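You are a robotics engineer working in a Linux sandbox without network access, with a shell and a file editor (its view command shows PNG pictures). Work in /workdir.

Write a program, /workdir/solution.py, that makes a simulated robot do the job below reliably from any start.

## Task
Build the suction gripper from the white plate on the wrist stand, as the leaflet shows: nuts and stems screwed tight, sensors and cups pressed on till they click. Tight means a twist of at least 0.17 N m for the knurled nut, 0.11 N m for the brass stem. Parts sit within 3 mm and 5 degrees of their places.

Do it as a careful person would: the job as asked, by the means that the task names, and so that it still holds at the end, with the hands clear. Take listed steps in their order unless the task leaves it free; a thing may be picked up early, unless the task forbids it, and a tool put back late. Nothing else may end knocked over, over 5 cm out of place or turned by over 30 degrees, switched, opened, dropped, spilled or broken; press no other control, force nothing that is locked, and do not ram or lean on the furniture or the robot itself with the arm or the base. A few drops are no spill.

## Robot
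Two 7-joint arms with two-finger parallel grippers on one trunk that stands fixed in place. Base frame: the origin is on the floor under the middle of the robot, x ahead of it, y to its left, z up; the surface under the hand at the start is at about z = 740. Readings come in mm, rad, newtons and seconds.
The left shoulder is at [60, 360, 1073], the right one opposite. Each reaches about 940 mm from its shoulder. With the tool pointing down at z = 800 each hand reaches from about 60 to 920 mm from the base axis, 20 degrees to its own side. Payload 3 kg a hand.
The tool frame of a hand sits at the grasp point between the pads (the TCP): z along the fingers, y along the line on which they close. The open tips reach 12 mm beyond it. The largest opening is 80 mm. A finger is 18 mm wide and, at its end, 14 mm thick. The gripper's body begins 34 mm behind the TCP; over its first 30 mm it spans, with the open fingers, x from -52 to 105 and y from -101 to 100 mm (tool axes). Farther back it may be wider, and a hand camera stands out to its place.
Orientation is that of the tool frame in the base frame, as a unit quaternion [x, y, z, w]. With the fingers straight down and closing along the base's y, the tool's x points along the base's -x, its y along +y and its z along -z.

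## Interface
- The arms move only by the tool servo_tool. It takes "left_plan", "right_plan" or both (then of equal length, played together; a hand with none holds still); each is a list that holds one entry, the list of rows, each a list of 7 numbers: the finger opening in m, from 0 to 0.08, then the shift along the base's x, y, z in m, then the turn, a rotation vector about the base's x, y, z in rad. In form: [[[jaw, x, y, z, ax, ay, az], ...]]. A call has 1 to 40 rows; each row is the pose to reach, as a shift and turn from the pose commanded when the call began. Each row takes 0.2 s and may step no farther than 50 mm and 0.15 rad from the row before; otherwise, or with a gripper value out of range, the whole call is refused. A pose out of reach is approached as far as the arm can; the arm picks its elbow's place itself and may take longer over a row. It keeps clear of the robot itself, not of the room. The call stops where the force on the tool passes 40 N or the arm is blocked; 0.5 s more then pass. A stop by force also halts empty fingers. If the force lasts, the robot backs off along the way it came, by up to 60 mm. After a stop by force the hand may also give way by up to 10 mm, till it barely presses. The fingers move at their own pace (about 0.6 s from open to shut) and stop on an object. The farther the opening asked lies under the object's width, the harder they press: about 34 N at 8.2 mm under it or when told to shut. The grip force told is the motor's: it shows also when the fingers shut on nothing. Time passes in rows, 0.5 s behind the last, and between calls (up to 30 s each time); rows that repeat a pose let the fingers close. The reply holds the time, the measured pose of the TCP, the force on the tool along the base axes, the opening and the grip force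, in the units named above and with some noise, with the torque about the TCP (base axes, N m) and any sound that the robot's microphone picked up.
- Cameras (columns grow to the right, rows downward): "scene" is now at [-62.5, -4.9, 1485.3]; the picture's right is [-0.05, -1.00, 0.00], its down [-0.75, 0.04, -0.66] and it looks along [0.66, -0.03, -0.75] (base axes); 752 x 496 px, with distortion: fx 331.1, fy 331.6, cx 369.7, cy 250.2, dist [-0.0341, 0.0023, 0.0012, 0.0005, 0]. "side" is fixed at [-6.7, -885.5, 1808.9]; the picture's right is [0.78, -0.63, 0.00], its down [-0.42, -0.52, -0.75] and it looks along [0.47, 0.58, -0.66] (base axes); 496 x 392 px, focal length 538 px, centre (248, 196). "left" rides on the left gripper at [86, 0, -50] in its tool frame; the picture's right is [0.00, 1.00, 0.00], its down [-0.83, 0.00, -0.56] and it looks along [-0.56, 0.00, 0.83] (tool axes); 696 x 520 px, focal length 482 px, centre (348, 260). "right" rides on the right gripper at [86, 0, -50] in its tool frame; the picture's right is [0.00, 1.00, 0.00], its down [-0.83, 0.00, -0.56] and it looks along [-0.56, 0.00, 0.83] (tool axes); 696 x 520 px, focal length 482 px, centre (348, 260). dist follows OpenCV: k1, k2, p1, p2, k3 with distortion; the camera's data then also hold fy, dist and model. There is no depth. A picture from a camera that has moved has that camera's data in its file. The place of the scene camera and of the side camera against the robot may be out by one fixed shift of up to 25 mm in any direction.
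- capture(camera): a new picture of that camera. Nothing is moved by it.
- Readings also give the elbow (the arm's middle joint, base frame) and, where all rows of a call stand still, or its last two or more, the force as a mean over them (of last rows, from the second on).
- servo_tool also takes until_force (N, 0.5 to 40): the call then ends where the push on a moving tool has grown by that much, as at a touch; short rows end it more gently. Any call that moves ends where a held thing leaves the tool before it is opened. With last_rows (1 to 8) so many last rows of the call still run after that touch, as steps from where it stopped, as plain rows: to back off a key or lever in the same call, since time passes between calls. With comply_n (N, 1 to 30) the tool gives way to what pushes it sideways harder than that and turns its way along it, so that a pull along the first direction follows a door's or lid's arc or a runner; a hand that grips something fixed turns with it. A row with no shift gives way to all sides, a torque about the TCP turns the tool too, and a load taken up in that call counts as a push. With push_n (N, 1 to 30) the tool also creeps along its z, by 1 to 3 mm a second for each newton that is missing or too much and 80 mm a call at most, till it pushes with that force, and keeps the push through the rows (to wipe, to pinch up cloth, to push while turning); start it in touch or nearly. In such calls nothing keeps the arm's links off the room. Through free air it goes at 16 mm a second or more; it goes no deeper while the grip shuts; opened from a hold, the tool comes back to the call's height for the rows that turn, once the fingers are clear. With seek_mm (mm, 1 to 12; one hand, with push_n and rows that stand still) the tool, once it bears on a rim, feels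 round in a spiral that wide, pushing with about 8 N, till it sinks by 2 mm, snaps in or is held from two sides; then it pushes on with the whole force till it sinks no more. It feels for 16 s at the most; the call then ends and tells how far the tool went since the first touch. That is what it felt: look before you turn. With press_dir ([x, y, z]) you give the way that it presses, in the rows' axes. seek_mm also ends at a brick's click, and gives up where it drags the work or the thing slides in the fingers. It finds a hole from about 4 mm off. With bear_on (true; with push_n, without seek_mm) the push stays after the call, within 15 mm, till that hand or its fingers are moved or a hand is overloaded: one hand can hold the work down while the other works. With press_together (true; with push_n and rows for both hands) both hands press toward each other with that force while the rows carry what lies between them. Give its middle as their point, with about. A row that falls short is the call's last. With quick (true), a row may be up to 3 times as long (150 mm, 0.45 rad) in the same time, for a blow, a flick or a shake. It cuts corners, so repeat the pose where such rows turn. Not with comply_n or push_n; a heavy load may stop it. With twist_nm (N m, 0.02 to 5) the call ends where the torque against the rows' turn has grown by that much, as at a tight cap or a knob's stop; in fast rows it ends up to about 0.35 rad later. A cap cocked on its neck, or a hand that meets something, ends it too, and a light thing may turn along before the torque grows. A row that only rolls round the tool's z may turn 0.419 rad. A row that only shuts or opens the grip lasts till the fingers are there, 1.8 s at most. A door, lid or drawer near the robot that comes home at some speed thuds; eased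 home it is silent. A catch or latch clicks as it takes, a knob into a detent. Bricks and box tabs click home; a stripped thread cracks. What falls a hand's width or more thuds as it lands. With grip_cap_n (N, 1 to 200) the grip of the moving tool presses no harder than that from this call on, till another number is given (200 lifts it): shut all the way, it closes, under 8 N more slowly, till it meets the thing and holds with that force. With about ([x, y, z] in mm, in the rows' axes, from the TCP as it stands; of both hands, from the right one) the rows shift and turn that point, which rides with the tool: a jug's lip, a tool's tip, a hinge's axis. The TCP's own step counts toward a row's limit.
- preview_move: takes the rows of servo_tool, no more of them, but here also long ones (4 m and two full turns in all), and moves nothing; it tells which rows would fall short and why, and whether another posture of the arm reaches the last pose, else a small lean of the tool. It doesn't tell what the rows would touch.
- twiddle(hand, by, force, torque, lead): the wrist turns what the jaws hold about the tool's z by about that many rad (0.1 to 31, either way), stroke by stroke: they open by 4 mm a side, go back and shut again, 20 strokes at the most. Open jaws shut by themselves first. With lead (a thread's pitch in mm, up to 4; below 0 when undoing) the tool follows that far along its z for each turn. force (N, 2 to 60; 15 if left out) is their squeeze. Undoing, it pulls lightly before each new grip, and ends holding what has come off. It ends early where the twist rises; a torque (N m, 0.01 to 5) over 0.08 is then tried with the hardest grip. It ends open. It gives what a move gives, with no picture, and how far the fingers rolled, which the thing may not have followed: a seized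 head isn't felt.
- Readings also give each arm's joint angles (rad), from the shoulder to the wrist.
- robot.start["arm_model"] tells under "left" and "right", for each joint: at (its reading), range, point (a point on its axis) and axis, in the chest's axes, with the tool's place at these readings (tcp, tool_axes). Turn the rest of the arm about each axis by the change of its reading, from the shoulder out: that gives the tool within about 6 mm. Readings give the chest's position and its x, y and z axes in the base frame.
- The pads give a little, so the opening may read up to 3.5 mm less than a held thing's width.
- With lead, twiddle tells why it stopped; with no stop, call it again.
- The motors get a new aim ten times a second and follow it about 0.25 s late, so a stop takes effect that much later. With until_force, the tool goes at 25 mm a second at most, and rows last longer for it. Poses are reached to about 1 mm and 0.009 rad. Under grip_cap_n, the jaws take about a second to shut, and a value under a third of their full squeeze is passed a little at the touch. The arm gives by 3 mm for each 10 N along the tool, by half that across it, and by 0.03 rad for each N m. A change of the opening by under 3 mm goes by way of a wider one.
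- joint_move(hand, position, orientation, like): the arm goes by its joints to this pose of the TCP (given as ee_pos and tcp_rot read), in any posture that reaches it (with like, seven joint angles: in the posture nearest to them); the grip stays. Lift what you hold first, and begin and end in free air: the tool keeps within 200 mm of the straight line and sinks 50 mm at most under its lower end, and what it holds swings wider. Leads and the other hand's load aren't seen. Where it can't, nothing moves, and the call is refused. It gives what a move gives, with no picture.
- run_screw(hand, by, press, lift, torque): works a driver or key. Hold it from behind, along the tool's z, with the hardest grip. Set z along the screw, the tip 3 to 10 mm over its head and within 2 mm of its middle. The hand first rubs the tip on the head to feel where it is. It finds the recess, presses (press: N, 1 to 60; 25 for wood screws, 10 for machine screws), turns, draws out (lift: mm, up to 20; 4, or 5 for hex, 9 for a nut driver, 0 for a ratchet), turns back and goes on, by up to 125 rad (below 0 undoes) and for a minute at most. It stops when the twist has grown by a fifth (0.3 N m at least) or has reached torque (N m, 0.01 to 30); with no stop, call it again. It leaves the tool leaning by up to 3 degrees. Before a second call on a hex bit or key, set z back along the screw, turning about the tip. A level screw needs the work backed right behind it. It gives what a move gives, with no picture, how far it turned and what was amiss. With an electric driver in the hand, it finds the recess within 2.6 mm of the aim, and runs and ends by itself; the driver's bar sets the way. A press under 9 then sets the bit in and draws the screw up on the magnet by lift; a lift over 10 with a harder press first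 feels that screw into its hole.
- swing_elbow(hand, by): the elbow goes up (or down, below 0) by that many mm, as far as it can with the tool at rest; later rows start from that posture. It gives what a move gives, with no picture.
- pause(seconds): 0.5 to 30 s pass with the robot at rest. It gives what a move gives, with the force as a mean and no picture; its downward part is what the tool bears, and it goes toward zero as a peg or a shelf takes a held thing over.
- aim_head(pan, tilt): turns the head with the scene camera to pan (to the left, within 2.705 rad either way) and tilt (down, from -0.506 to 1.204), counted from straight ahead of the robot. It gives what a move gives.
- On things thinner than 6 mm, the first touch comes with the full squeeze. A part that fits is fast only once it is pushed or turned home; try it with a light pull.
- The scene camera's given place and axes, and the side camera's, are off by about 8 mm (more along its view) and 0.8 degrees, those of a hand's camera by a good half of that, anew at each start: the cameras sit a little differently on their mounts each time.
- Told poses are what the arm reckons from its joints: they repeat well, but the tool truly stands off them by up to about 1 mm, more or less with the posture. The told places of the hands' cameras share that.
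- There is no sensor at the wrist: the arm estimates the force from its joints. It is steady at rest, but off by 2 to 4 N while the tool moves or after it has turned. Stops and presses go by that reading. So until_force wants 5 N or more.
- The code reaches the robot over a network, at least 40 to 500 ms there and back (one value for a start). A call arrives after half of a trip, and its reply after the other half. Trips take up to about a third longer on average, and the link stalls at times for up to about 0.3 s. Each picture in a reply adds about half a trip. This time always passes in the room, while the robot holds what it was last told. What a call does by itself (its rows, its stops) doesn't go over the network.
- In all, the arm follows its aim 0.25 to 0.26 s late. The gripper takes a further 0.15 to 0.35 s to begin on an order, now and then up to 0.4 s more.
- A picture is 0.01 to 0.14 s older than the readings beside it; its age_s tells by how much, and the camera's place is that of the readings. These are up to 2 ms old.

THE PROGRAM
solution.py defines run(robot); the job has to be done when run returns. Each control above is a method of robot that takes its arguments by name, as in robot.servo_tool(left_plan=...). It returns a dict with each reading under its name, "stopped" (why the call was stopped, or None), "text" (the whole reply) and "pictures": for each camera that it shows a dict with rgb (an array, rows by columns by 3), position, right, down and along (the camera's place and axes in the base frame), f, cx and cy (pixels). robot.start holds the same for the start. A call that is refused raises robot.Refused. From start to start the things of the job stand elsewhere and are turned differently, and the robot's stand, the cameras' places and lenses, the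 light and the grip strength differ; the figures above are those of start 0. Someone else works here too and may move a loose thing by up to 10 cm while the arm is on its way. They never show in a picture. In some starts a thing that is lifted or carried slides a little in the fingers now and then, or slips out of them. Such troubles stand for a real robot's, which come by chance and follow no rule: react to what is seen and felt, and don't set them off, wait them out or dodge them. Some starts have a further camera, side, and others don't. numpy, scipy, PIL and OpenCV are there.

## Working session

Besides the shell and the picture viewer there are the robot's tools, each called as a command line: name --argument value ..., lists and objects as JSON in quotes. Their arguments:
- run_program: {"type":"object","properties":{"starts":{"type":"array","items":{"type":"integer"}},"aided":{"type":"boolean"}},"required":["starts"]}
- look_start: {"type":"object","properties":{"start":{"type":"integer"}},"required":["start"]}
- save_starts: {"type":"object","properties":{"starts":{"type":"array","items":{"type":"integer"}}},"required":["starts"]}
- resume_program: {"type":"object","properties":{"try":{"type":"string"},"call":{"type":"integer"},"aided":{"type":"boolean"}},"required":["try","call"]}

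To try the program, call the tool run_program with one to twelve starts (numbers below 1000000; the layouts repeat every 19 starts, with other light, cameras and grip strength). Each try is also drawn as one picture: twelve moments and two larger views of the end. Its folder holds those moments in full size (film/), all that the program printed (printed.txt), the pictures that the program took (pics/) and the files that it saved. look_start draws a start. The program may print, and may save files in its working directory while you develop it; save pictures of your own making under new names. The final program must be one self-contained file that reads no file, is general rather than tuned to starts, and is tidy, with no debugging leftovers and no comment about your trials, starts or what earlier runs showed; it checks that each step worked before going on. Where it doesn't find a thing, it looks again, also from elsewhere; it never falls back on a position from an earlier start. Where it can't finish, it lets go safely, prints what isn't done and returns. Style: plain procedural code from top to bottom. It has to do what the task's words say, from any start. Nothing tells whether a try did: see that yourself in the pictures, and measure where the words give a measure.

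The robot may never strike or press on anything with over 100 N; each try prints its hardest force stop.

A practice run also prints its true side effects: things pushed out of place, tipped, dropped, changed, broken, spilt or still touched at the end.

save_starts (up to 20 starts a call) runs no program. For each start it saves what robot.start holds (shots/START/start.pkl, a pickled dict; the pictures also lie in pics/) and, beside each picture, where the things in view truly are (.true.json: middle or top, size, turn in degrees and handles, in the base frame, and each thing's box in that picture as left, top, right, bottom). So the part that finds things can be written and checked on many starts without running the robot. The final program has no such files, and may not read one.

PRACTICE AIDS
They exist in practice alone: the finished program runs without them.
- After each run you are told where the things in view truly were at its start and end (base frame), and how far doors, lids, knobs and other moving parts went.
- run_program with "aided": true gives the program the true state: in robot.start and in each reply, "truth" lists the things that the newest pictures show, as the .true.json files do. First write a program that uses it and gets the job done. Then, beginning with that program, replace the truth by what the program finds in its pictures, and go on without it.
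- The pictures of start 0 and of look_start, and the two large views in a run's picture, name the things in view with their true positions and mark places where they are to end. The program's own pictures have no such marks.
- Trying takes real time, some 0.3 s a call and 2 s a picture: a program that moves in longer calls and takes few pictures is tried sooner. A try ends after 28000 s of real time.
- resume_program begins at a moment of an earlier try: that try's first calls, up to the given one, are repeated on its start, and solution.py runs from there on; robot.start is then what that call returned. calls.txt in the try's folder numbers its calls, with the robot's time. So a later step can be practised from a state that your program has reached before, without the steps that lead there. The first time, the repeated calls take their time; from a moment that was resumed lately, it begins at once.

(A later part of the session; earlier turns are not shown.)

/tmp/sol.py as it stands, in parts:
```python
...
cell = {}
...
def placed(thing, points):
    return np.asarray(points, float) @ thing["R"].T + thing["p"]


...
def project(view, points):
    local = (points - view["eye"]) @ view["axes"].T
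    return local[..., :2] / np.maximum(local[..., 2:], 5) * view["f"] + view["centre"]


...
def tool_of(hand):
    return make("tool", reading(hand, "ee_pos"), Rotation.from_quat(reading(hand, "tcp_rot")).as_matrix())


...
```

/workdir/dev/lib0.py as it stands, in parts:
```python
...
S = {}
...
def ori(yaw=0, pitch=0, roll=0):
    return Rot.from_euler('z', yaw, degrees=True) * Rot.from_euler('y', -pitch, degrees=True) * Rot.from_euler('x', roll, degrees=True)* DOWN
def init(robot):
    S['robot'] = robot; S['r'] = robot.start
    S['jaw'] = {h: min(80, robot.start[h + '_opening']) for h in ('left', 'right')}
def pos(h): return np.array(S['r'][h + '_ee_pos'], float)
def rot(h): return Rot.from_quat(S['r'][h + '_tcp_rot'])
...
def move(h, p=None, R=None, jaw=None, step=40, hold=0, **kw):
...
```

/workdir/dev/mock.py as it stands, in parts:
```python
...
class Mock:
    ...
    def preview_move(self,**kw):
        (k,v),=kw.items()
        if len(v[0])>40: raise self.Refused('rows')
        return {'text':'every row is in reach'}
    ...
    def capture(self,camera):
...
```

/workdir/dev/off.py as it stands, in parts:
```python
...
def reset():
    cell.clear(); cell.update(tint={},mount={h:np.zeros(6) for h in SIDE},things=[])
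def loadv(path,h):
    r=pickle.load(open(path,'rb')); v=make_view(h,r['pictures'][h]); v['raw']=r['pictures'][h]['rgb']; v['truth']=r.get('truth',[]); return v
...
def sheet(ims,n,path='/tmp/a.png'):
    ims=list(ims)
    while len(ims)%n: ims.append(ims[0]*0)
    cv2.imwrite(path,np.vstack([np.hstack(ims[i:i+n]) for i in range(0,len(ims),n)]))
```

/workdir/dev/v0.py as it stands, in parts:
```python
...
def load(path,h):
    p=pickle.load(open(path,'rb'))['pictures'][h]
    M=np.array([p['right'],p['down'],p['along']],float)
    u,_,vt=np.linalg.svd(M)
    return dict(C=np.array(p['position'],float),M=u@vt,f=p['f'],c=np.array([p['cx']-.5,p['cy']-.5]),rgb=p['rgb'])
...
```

View /tmp/a.png

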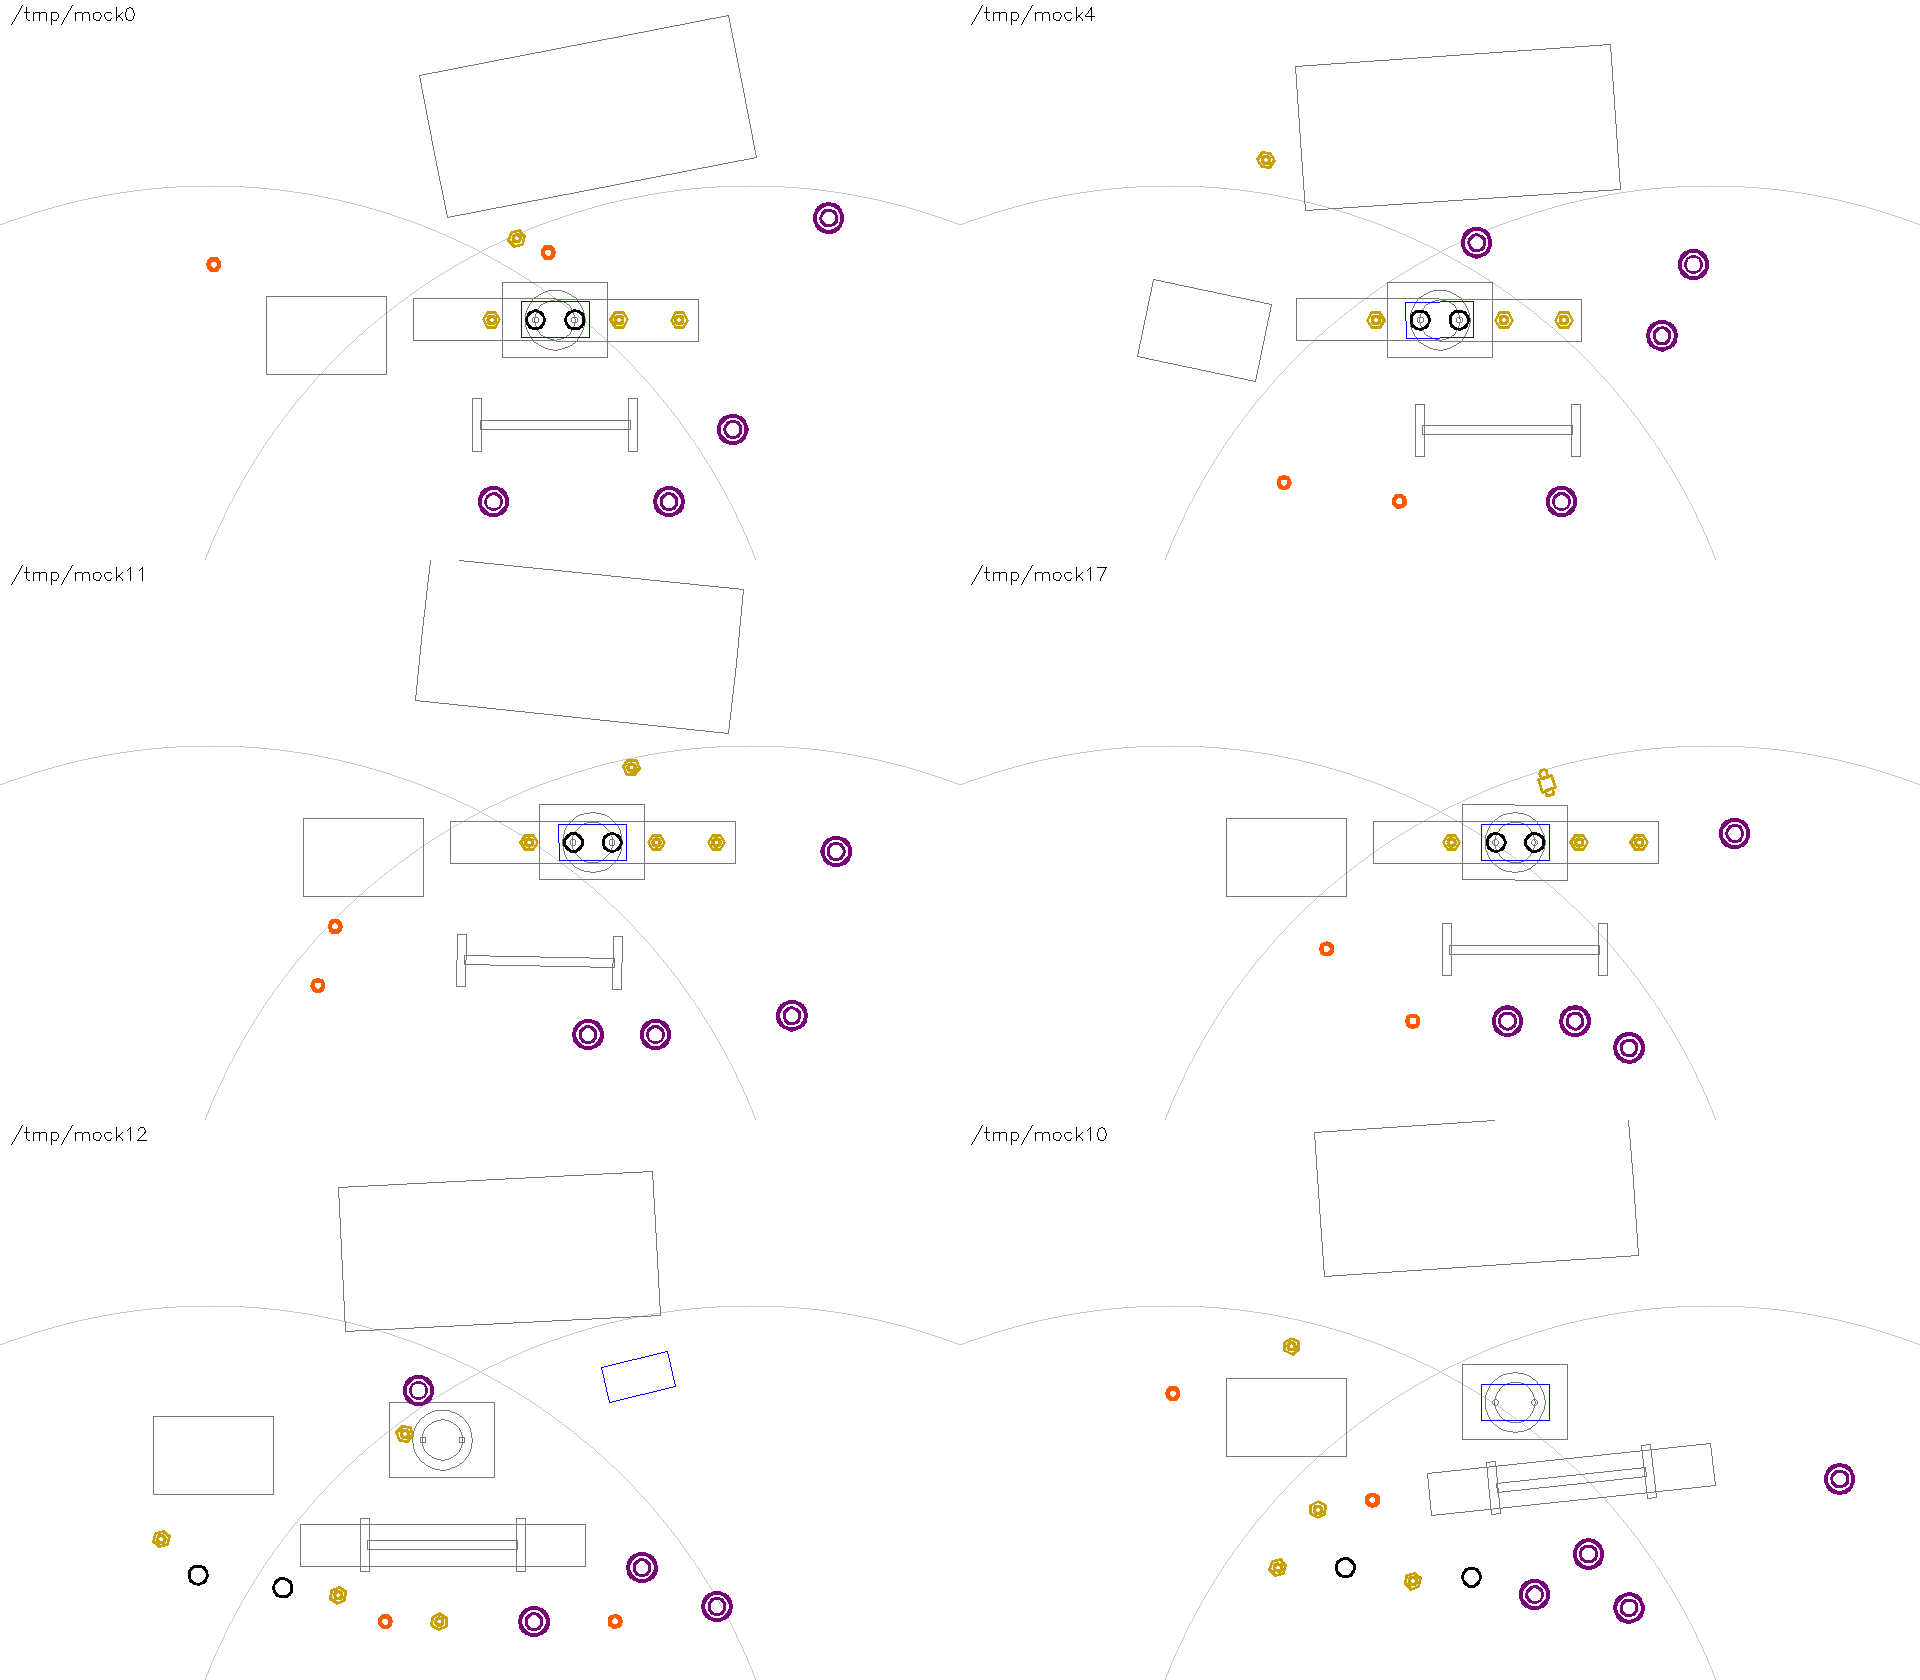

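```bash
cd /workdir && cat dev/lib0.py > solution.py && cat >> solution.py <<'EOF'
def shot(c,name):
    r=S['robot'].capture(camera=c); r['reading']={k:v for k,v in S['r'].items() if k!='pictures'}
    pickle.dump(r,open(name+'.pkl','wb'))
def run(robot):
    init(robot)
    move('right',[480,-150,900],ori(0))
    move('left',[480,230,960],ori(-90))
    move('left',[480,200,930],ori(-90,50))
    for i,y in enumerate((0,90,180,-90)):
        if y==-90: move('right',None,ori(45))
        move('right',[480,-150,900],ori(y),jaw=40); shot('left',f'h{i}')
    print(S['r']['text'])
    for hand,p in (('left',[600,200,780]),):
        move('right',[380,-560,1040],ori(0)); move('left',[500,300,950],ori(0))
        for p in ([600,200,780],[700,300,780],[450,50,780]):
          out=[]
          for yaw in range(-210,121,30):
            rs=[]
            for k in (1,2,3,4):
                d=(np.array(p)+[0,0,60*(k<4)]-pos(hand))*min(k,3)/3; w=(ori(yaw*min(k,3)/3,-65*min(k,3)/3)*rot(hand).inv()).as_rotvec()
                rs.append([0.04,*map(float,d/1000),*map(float,w)])
            t=robot.preview_move(left_plan=[rs])['text']; out.append((yaw,'ok' if 'every' in t else t[27:90]))
          print(p,out)
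def show(*a): pass
EOF
```

```text
(no output)
```

run_program --starts '[0]' --aided true

```text
start 0: the program ran to its end; ended at 38 s after 50 calls; force stops 0; side effects: none; picture: runs/010_start0/film.png
truly, at the start (base frame, mm): spacer block middle [708.0, -378.0, 749.0], turned -37.0 degrees; white tool plate middle [520.0, -100.0, 756.0], turned -90.0 degrees; knurled nut middle [554.0, 322.0, 747.0], turned 35.0 degrees; knurled nut middle [431.0, -103.0, 747.0], turned 70.0 degrees; brass stem middle [588.0, 63.0, 757.0], turned 93.0 degrees; brass stem middle [731.0, 90.0, 757.0], turned -7.0 degrees; brass stem middle [443.0, 230.0, 757.0], turned 15.0 degrees; brass stem middle [769.0, -49.0, 757.0], turned -20.0 degrees; part sensor middle [750.0, -91.0, 762.0], turned -29.0 degrees; part sensor middle [734.0, 355.0, 762.0], turned -154.0 degrees; suction cup middle [644.0, -272.0, 755.0], turned -127.0 degrees; suction cup middle [514.0, -337.0, 755.0], turned 83.0 degrees; suction cup middle [754.0, -200.0, 755.0], turned -4.0 degrees; suction cup middle [796.0, -465.0, 755.0], turned -170.0 degrees; stem holder middle [640.0, 205.0, 748.0], turned -90.0 degrees; plate rest middle [520.0, -100.0, 746.0], turned -90.0 degrees
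truly, at the end (base frame, mm): spacer block middle [708.0, -378.0, 749.0], turned -37.0 degrees; white tool plate middle [520.0, -100.0, 756.0], turned -90.0 degrees; knurled nut middle [554.0, 322.0, 747.0], turned 35.0 degrees; knurled nut middle [431.0, -103.0, 747.0], turned 70.0 degrees; brass stem middle [588.0, 63.0, 757.0], turned 93.0 degrees; brass stem middle [731.0, 90.0, 757.0], turned -7.0 degrees; brass stem middle [443.0, 230.0, 757.0], turned 15.0 degrees; brass stem middle [769.0, -49.0, 757.0], turned -20.0 degrees; part sensor middle [750.0, -91.0, 762.0], turned -29.0 degrees; part sensor middle [734.0, 355.0, 762.0], turned -154.0 degrees; suction cup middle [644.0, -272.0, 755.0], turned -127.0 degrees; suction cup middle [514.0, -337.0, 755.0], turned 83.0 degrees; suction cup middle [754.0, -200.0, 755.0], turned -4.0 degrees; suction cup middle [796.0, -465.0, 755.0], turned -170.0 degrees; stem holder middle [640.0, 205.0, 748.0], turned -90.0 degrees
time: 23.9
left_ee_pos: [479.9, 200.2, 929.9]
left_tcp_rot: [0.64, 0.642, -0.298, 0.298]
left_wrist_force: [0.9, 1.0, 0.8]
left_ft_torque: [-0.13, -0.13, -0.43]
left_opening: 80.1
left_grasp_force: 0.1
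left_joint angles: [0.49, 0.003, -0.37, 2.559, 1.223, 0.942, -2.402]
left_elbow: [143.0, 349.8, 1388.9]
right_ee_pos: [480.3, -149.2, 899.8]
right_tcp_rot: [0.708, 0.706, 0.001, 0.0]
right_wrist_force: [-6.1, -2.4, 6.3]
right_ft_torque: [0.19, -0.72, 0.44]
right_opening: 40.0
right_grasp_force: 0.1
right_joint angles: [0.3, 0.065, 0.164, 2.499, -0.017, 0.574, 2.049]
right_elbow: [152.9, -317.0, 1382.8]
right joints allow a turn about the tool's z of: [0.0, -5.76]
chest position: [0.1, 0.0, 1073.1]
chest axes: [[1.0, 0.0, 0.0], [0.0, 1.0, 0.0], [0.0, 0.0, 1.0]]
head pan, tilt: [-0.049, 0.85]
[600, 200, 780] [(-210, 'ok'), (-180, ' row 3, 4 (row 3: joint 5 at its end (1 is at the shoulder); sh'), (-150, 'ok'), (-120, 'ok'), (-90, 'ok'), (-60, 'ok'), (-30, 'ok'), (0, 'ok'), (30, 'ok'), (60, 'ok'), (90, 'ok'), (120, 'ok')]
[700, 300, 780] [(-210, 'ok'), (-180, ' row 3, 4 (row 3: joint 5 at its end (1 is at the shoulder); sh'), (-150, 'ok'), (-120, 'ok'), (-90, 'ok'), (-60, 'ok'), (-30, ' row 3, 4 (row 3: the arm is stretched; short by 37.0 mm and 0.'), (0, ' row 3, 4 (row 3: the arm is stretched; short by 43.0 mm and 0.'), (30, ' row 3, 4 (row 3: the arm is stretched; short by 27.0 mm and 0.'), (60, 'ok'), (90, 'ok'), (120, 'ok')]
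[450, 50, 780] [(-210, ' row 3, 4 (row 3: joint 5 at its end (1 is at the shoulder); sh'), (-180, ' row 3, 4 (row 3: joint 5 at its end (1 is at the shoulder); sh'), (-150, 'ok'), (-120, 'ok'), (-90, 'ok'), (-60, 'ok'), (-30, 'ok'), (0, 'ok'), (30, 'ok'), (60, 'ok'), (90, 'ok'), (120, 'ok')]
```

```bash
cd /workdir/dev && cat > t9.py <<'EOF'
exec(open('off.py').read())
reset(); cell.update(pickle.load(open('/tmp/cell0.pkl','rb')))
ims=[]
for i in range(4):
    p=f'../runs/010_start0/h{i}.pkl'; v=loadv(p,'left'); cell['reply']=pickle.load(open(p,'rb'))['reading']; t=tool_of('right')
    im=cv2.resize((255*(v['raw'][...,::-1]/255.)**.7).astype(np.uint8),None,fx=1.5,fy=1.5)
    for lo,hi in ([(-52,-101,-64),(105,101,-34)],[(-32,-101,-100),(32,101,-34)]):
        C=np.array([[x,y,z] for x in (lo[0],hi[0]) for y in (lo[1],hi[1]) for z in (lo[2],hi[2])]); P=(project(v,placed(t,C))*1.5).astype(int)
        for a in range(8):
            for b in (1,2,4):
                if not a&b: cv2.line(im,tuple(P[a]),tuple(P[a|b]),(0,0,255) if lo[0]<-40 else (0,255,0),1)
    ims.append(im[::-1,::-1])
sheet(ims,2)
EOF
python t9.py; ls ../runs/010_start0/film
```

```text
00_0s.png
01_7s.png
02_7s.png
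03_15s.png
04_15s.png
05_24s.png
06_24s.png
07_31s.png
08_31s.png
09_36s.png
10_36s.png
11_38s.png
```

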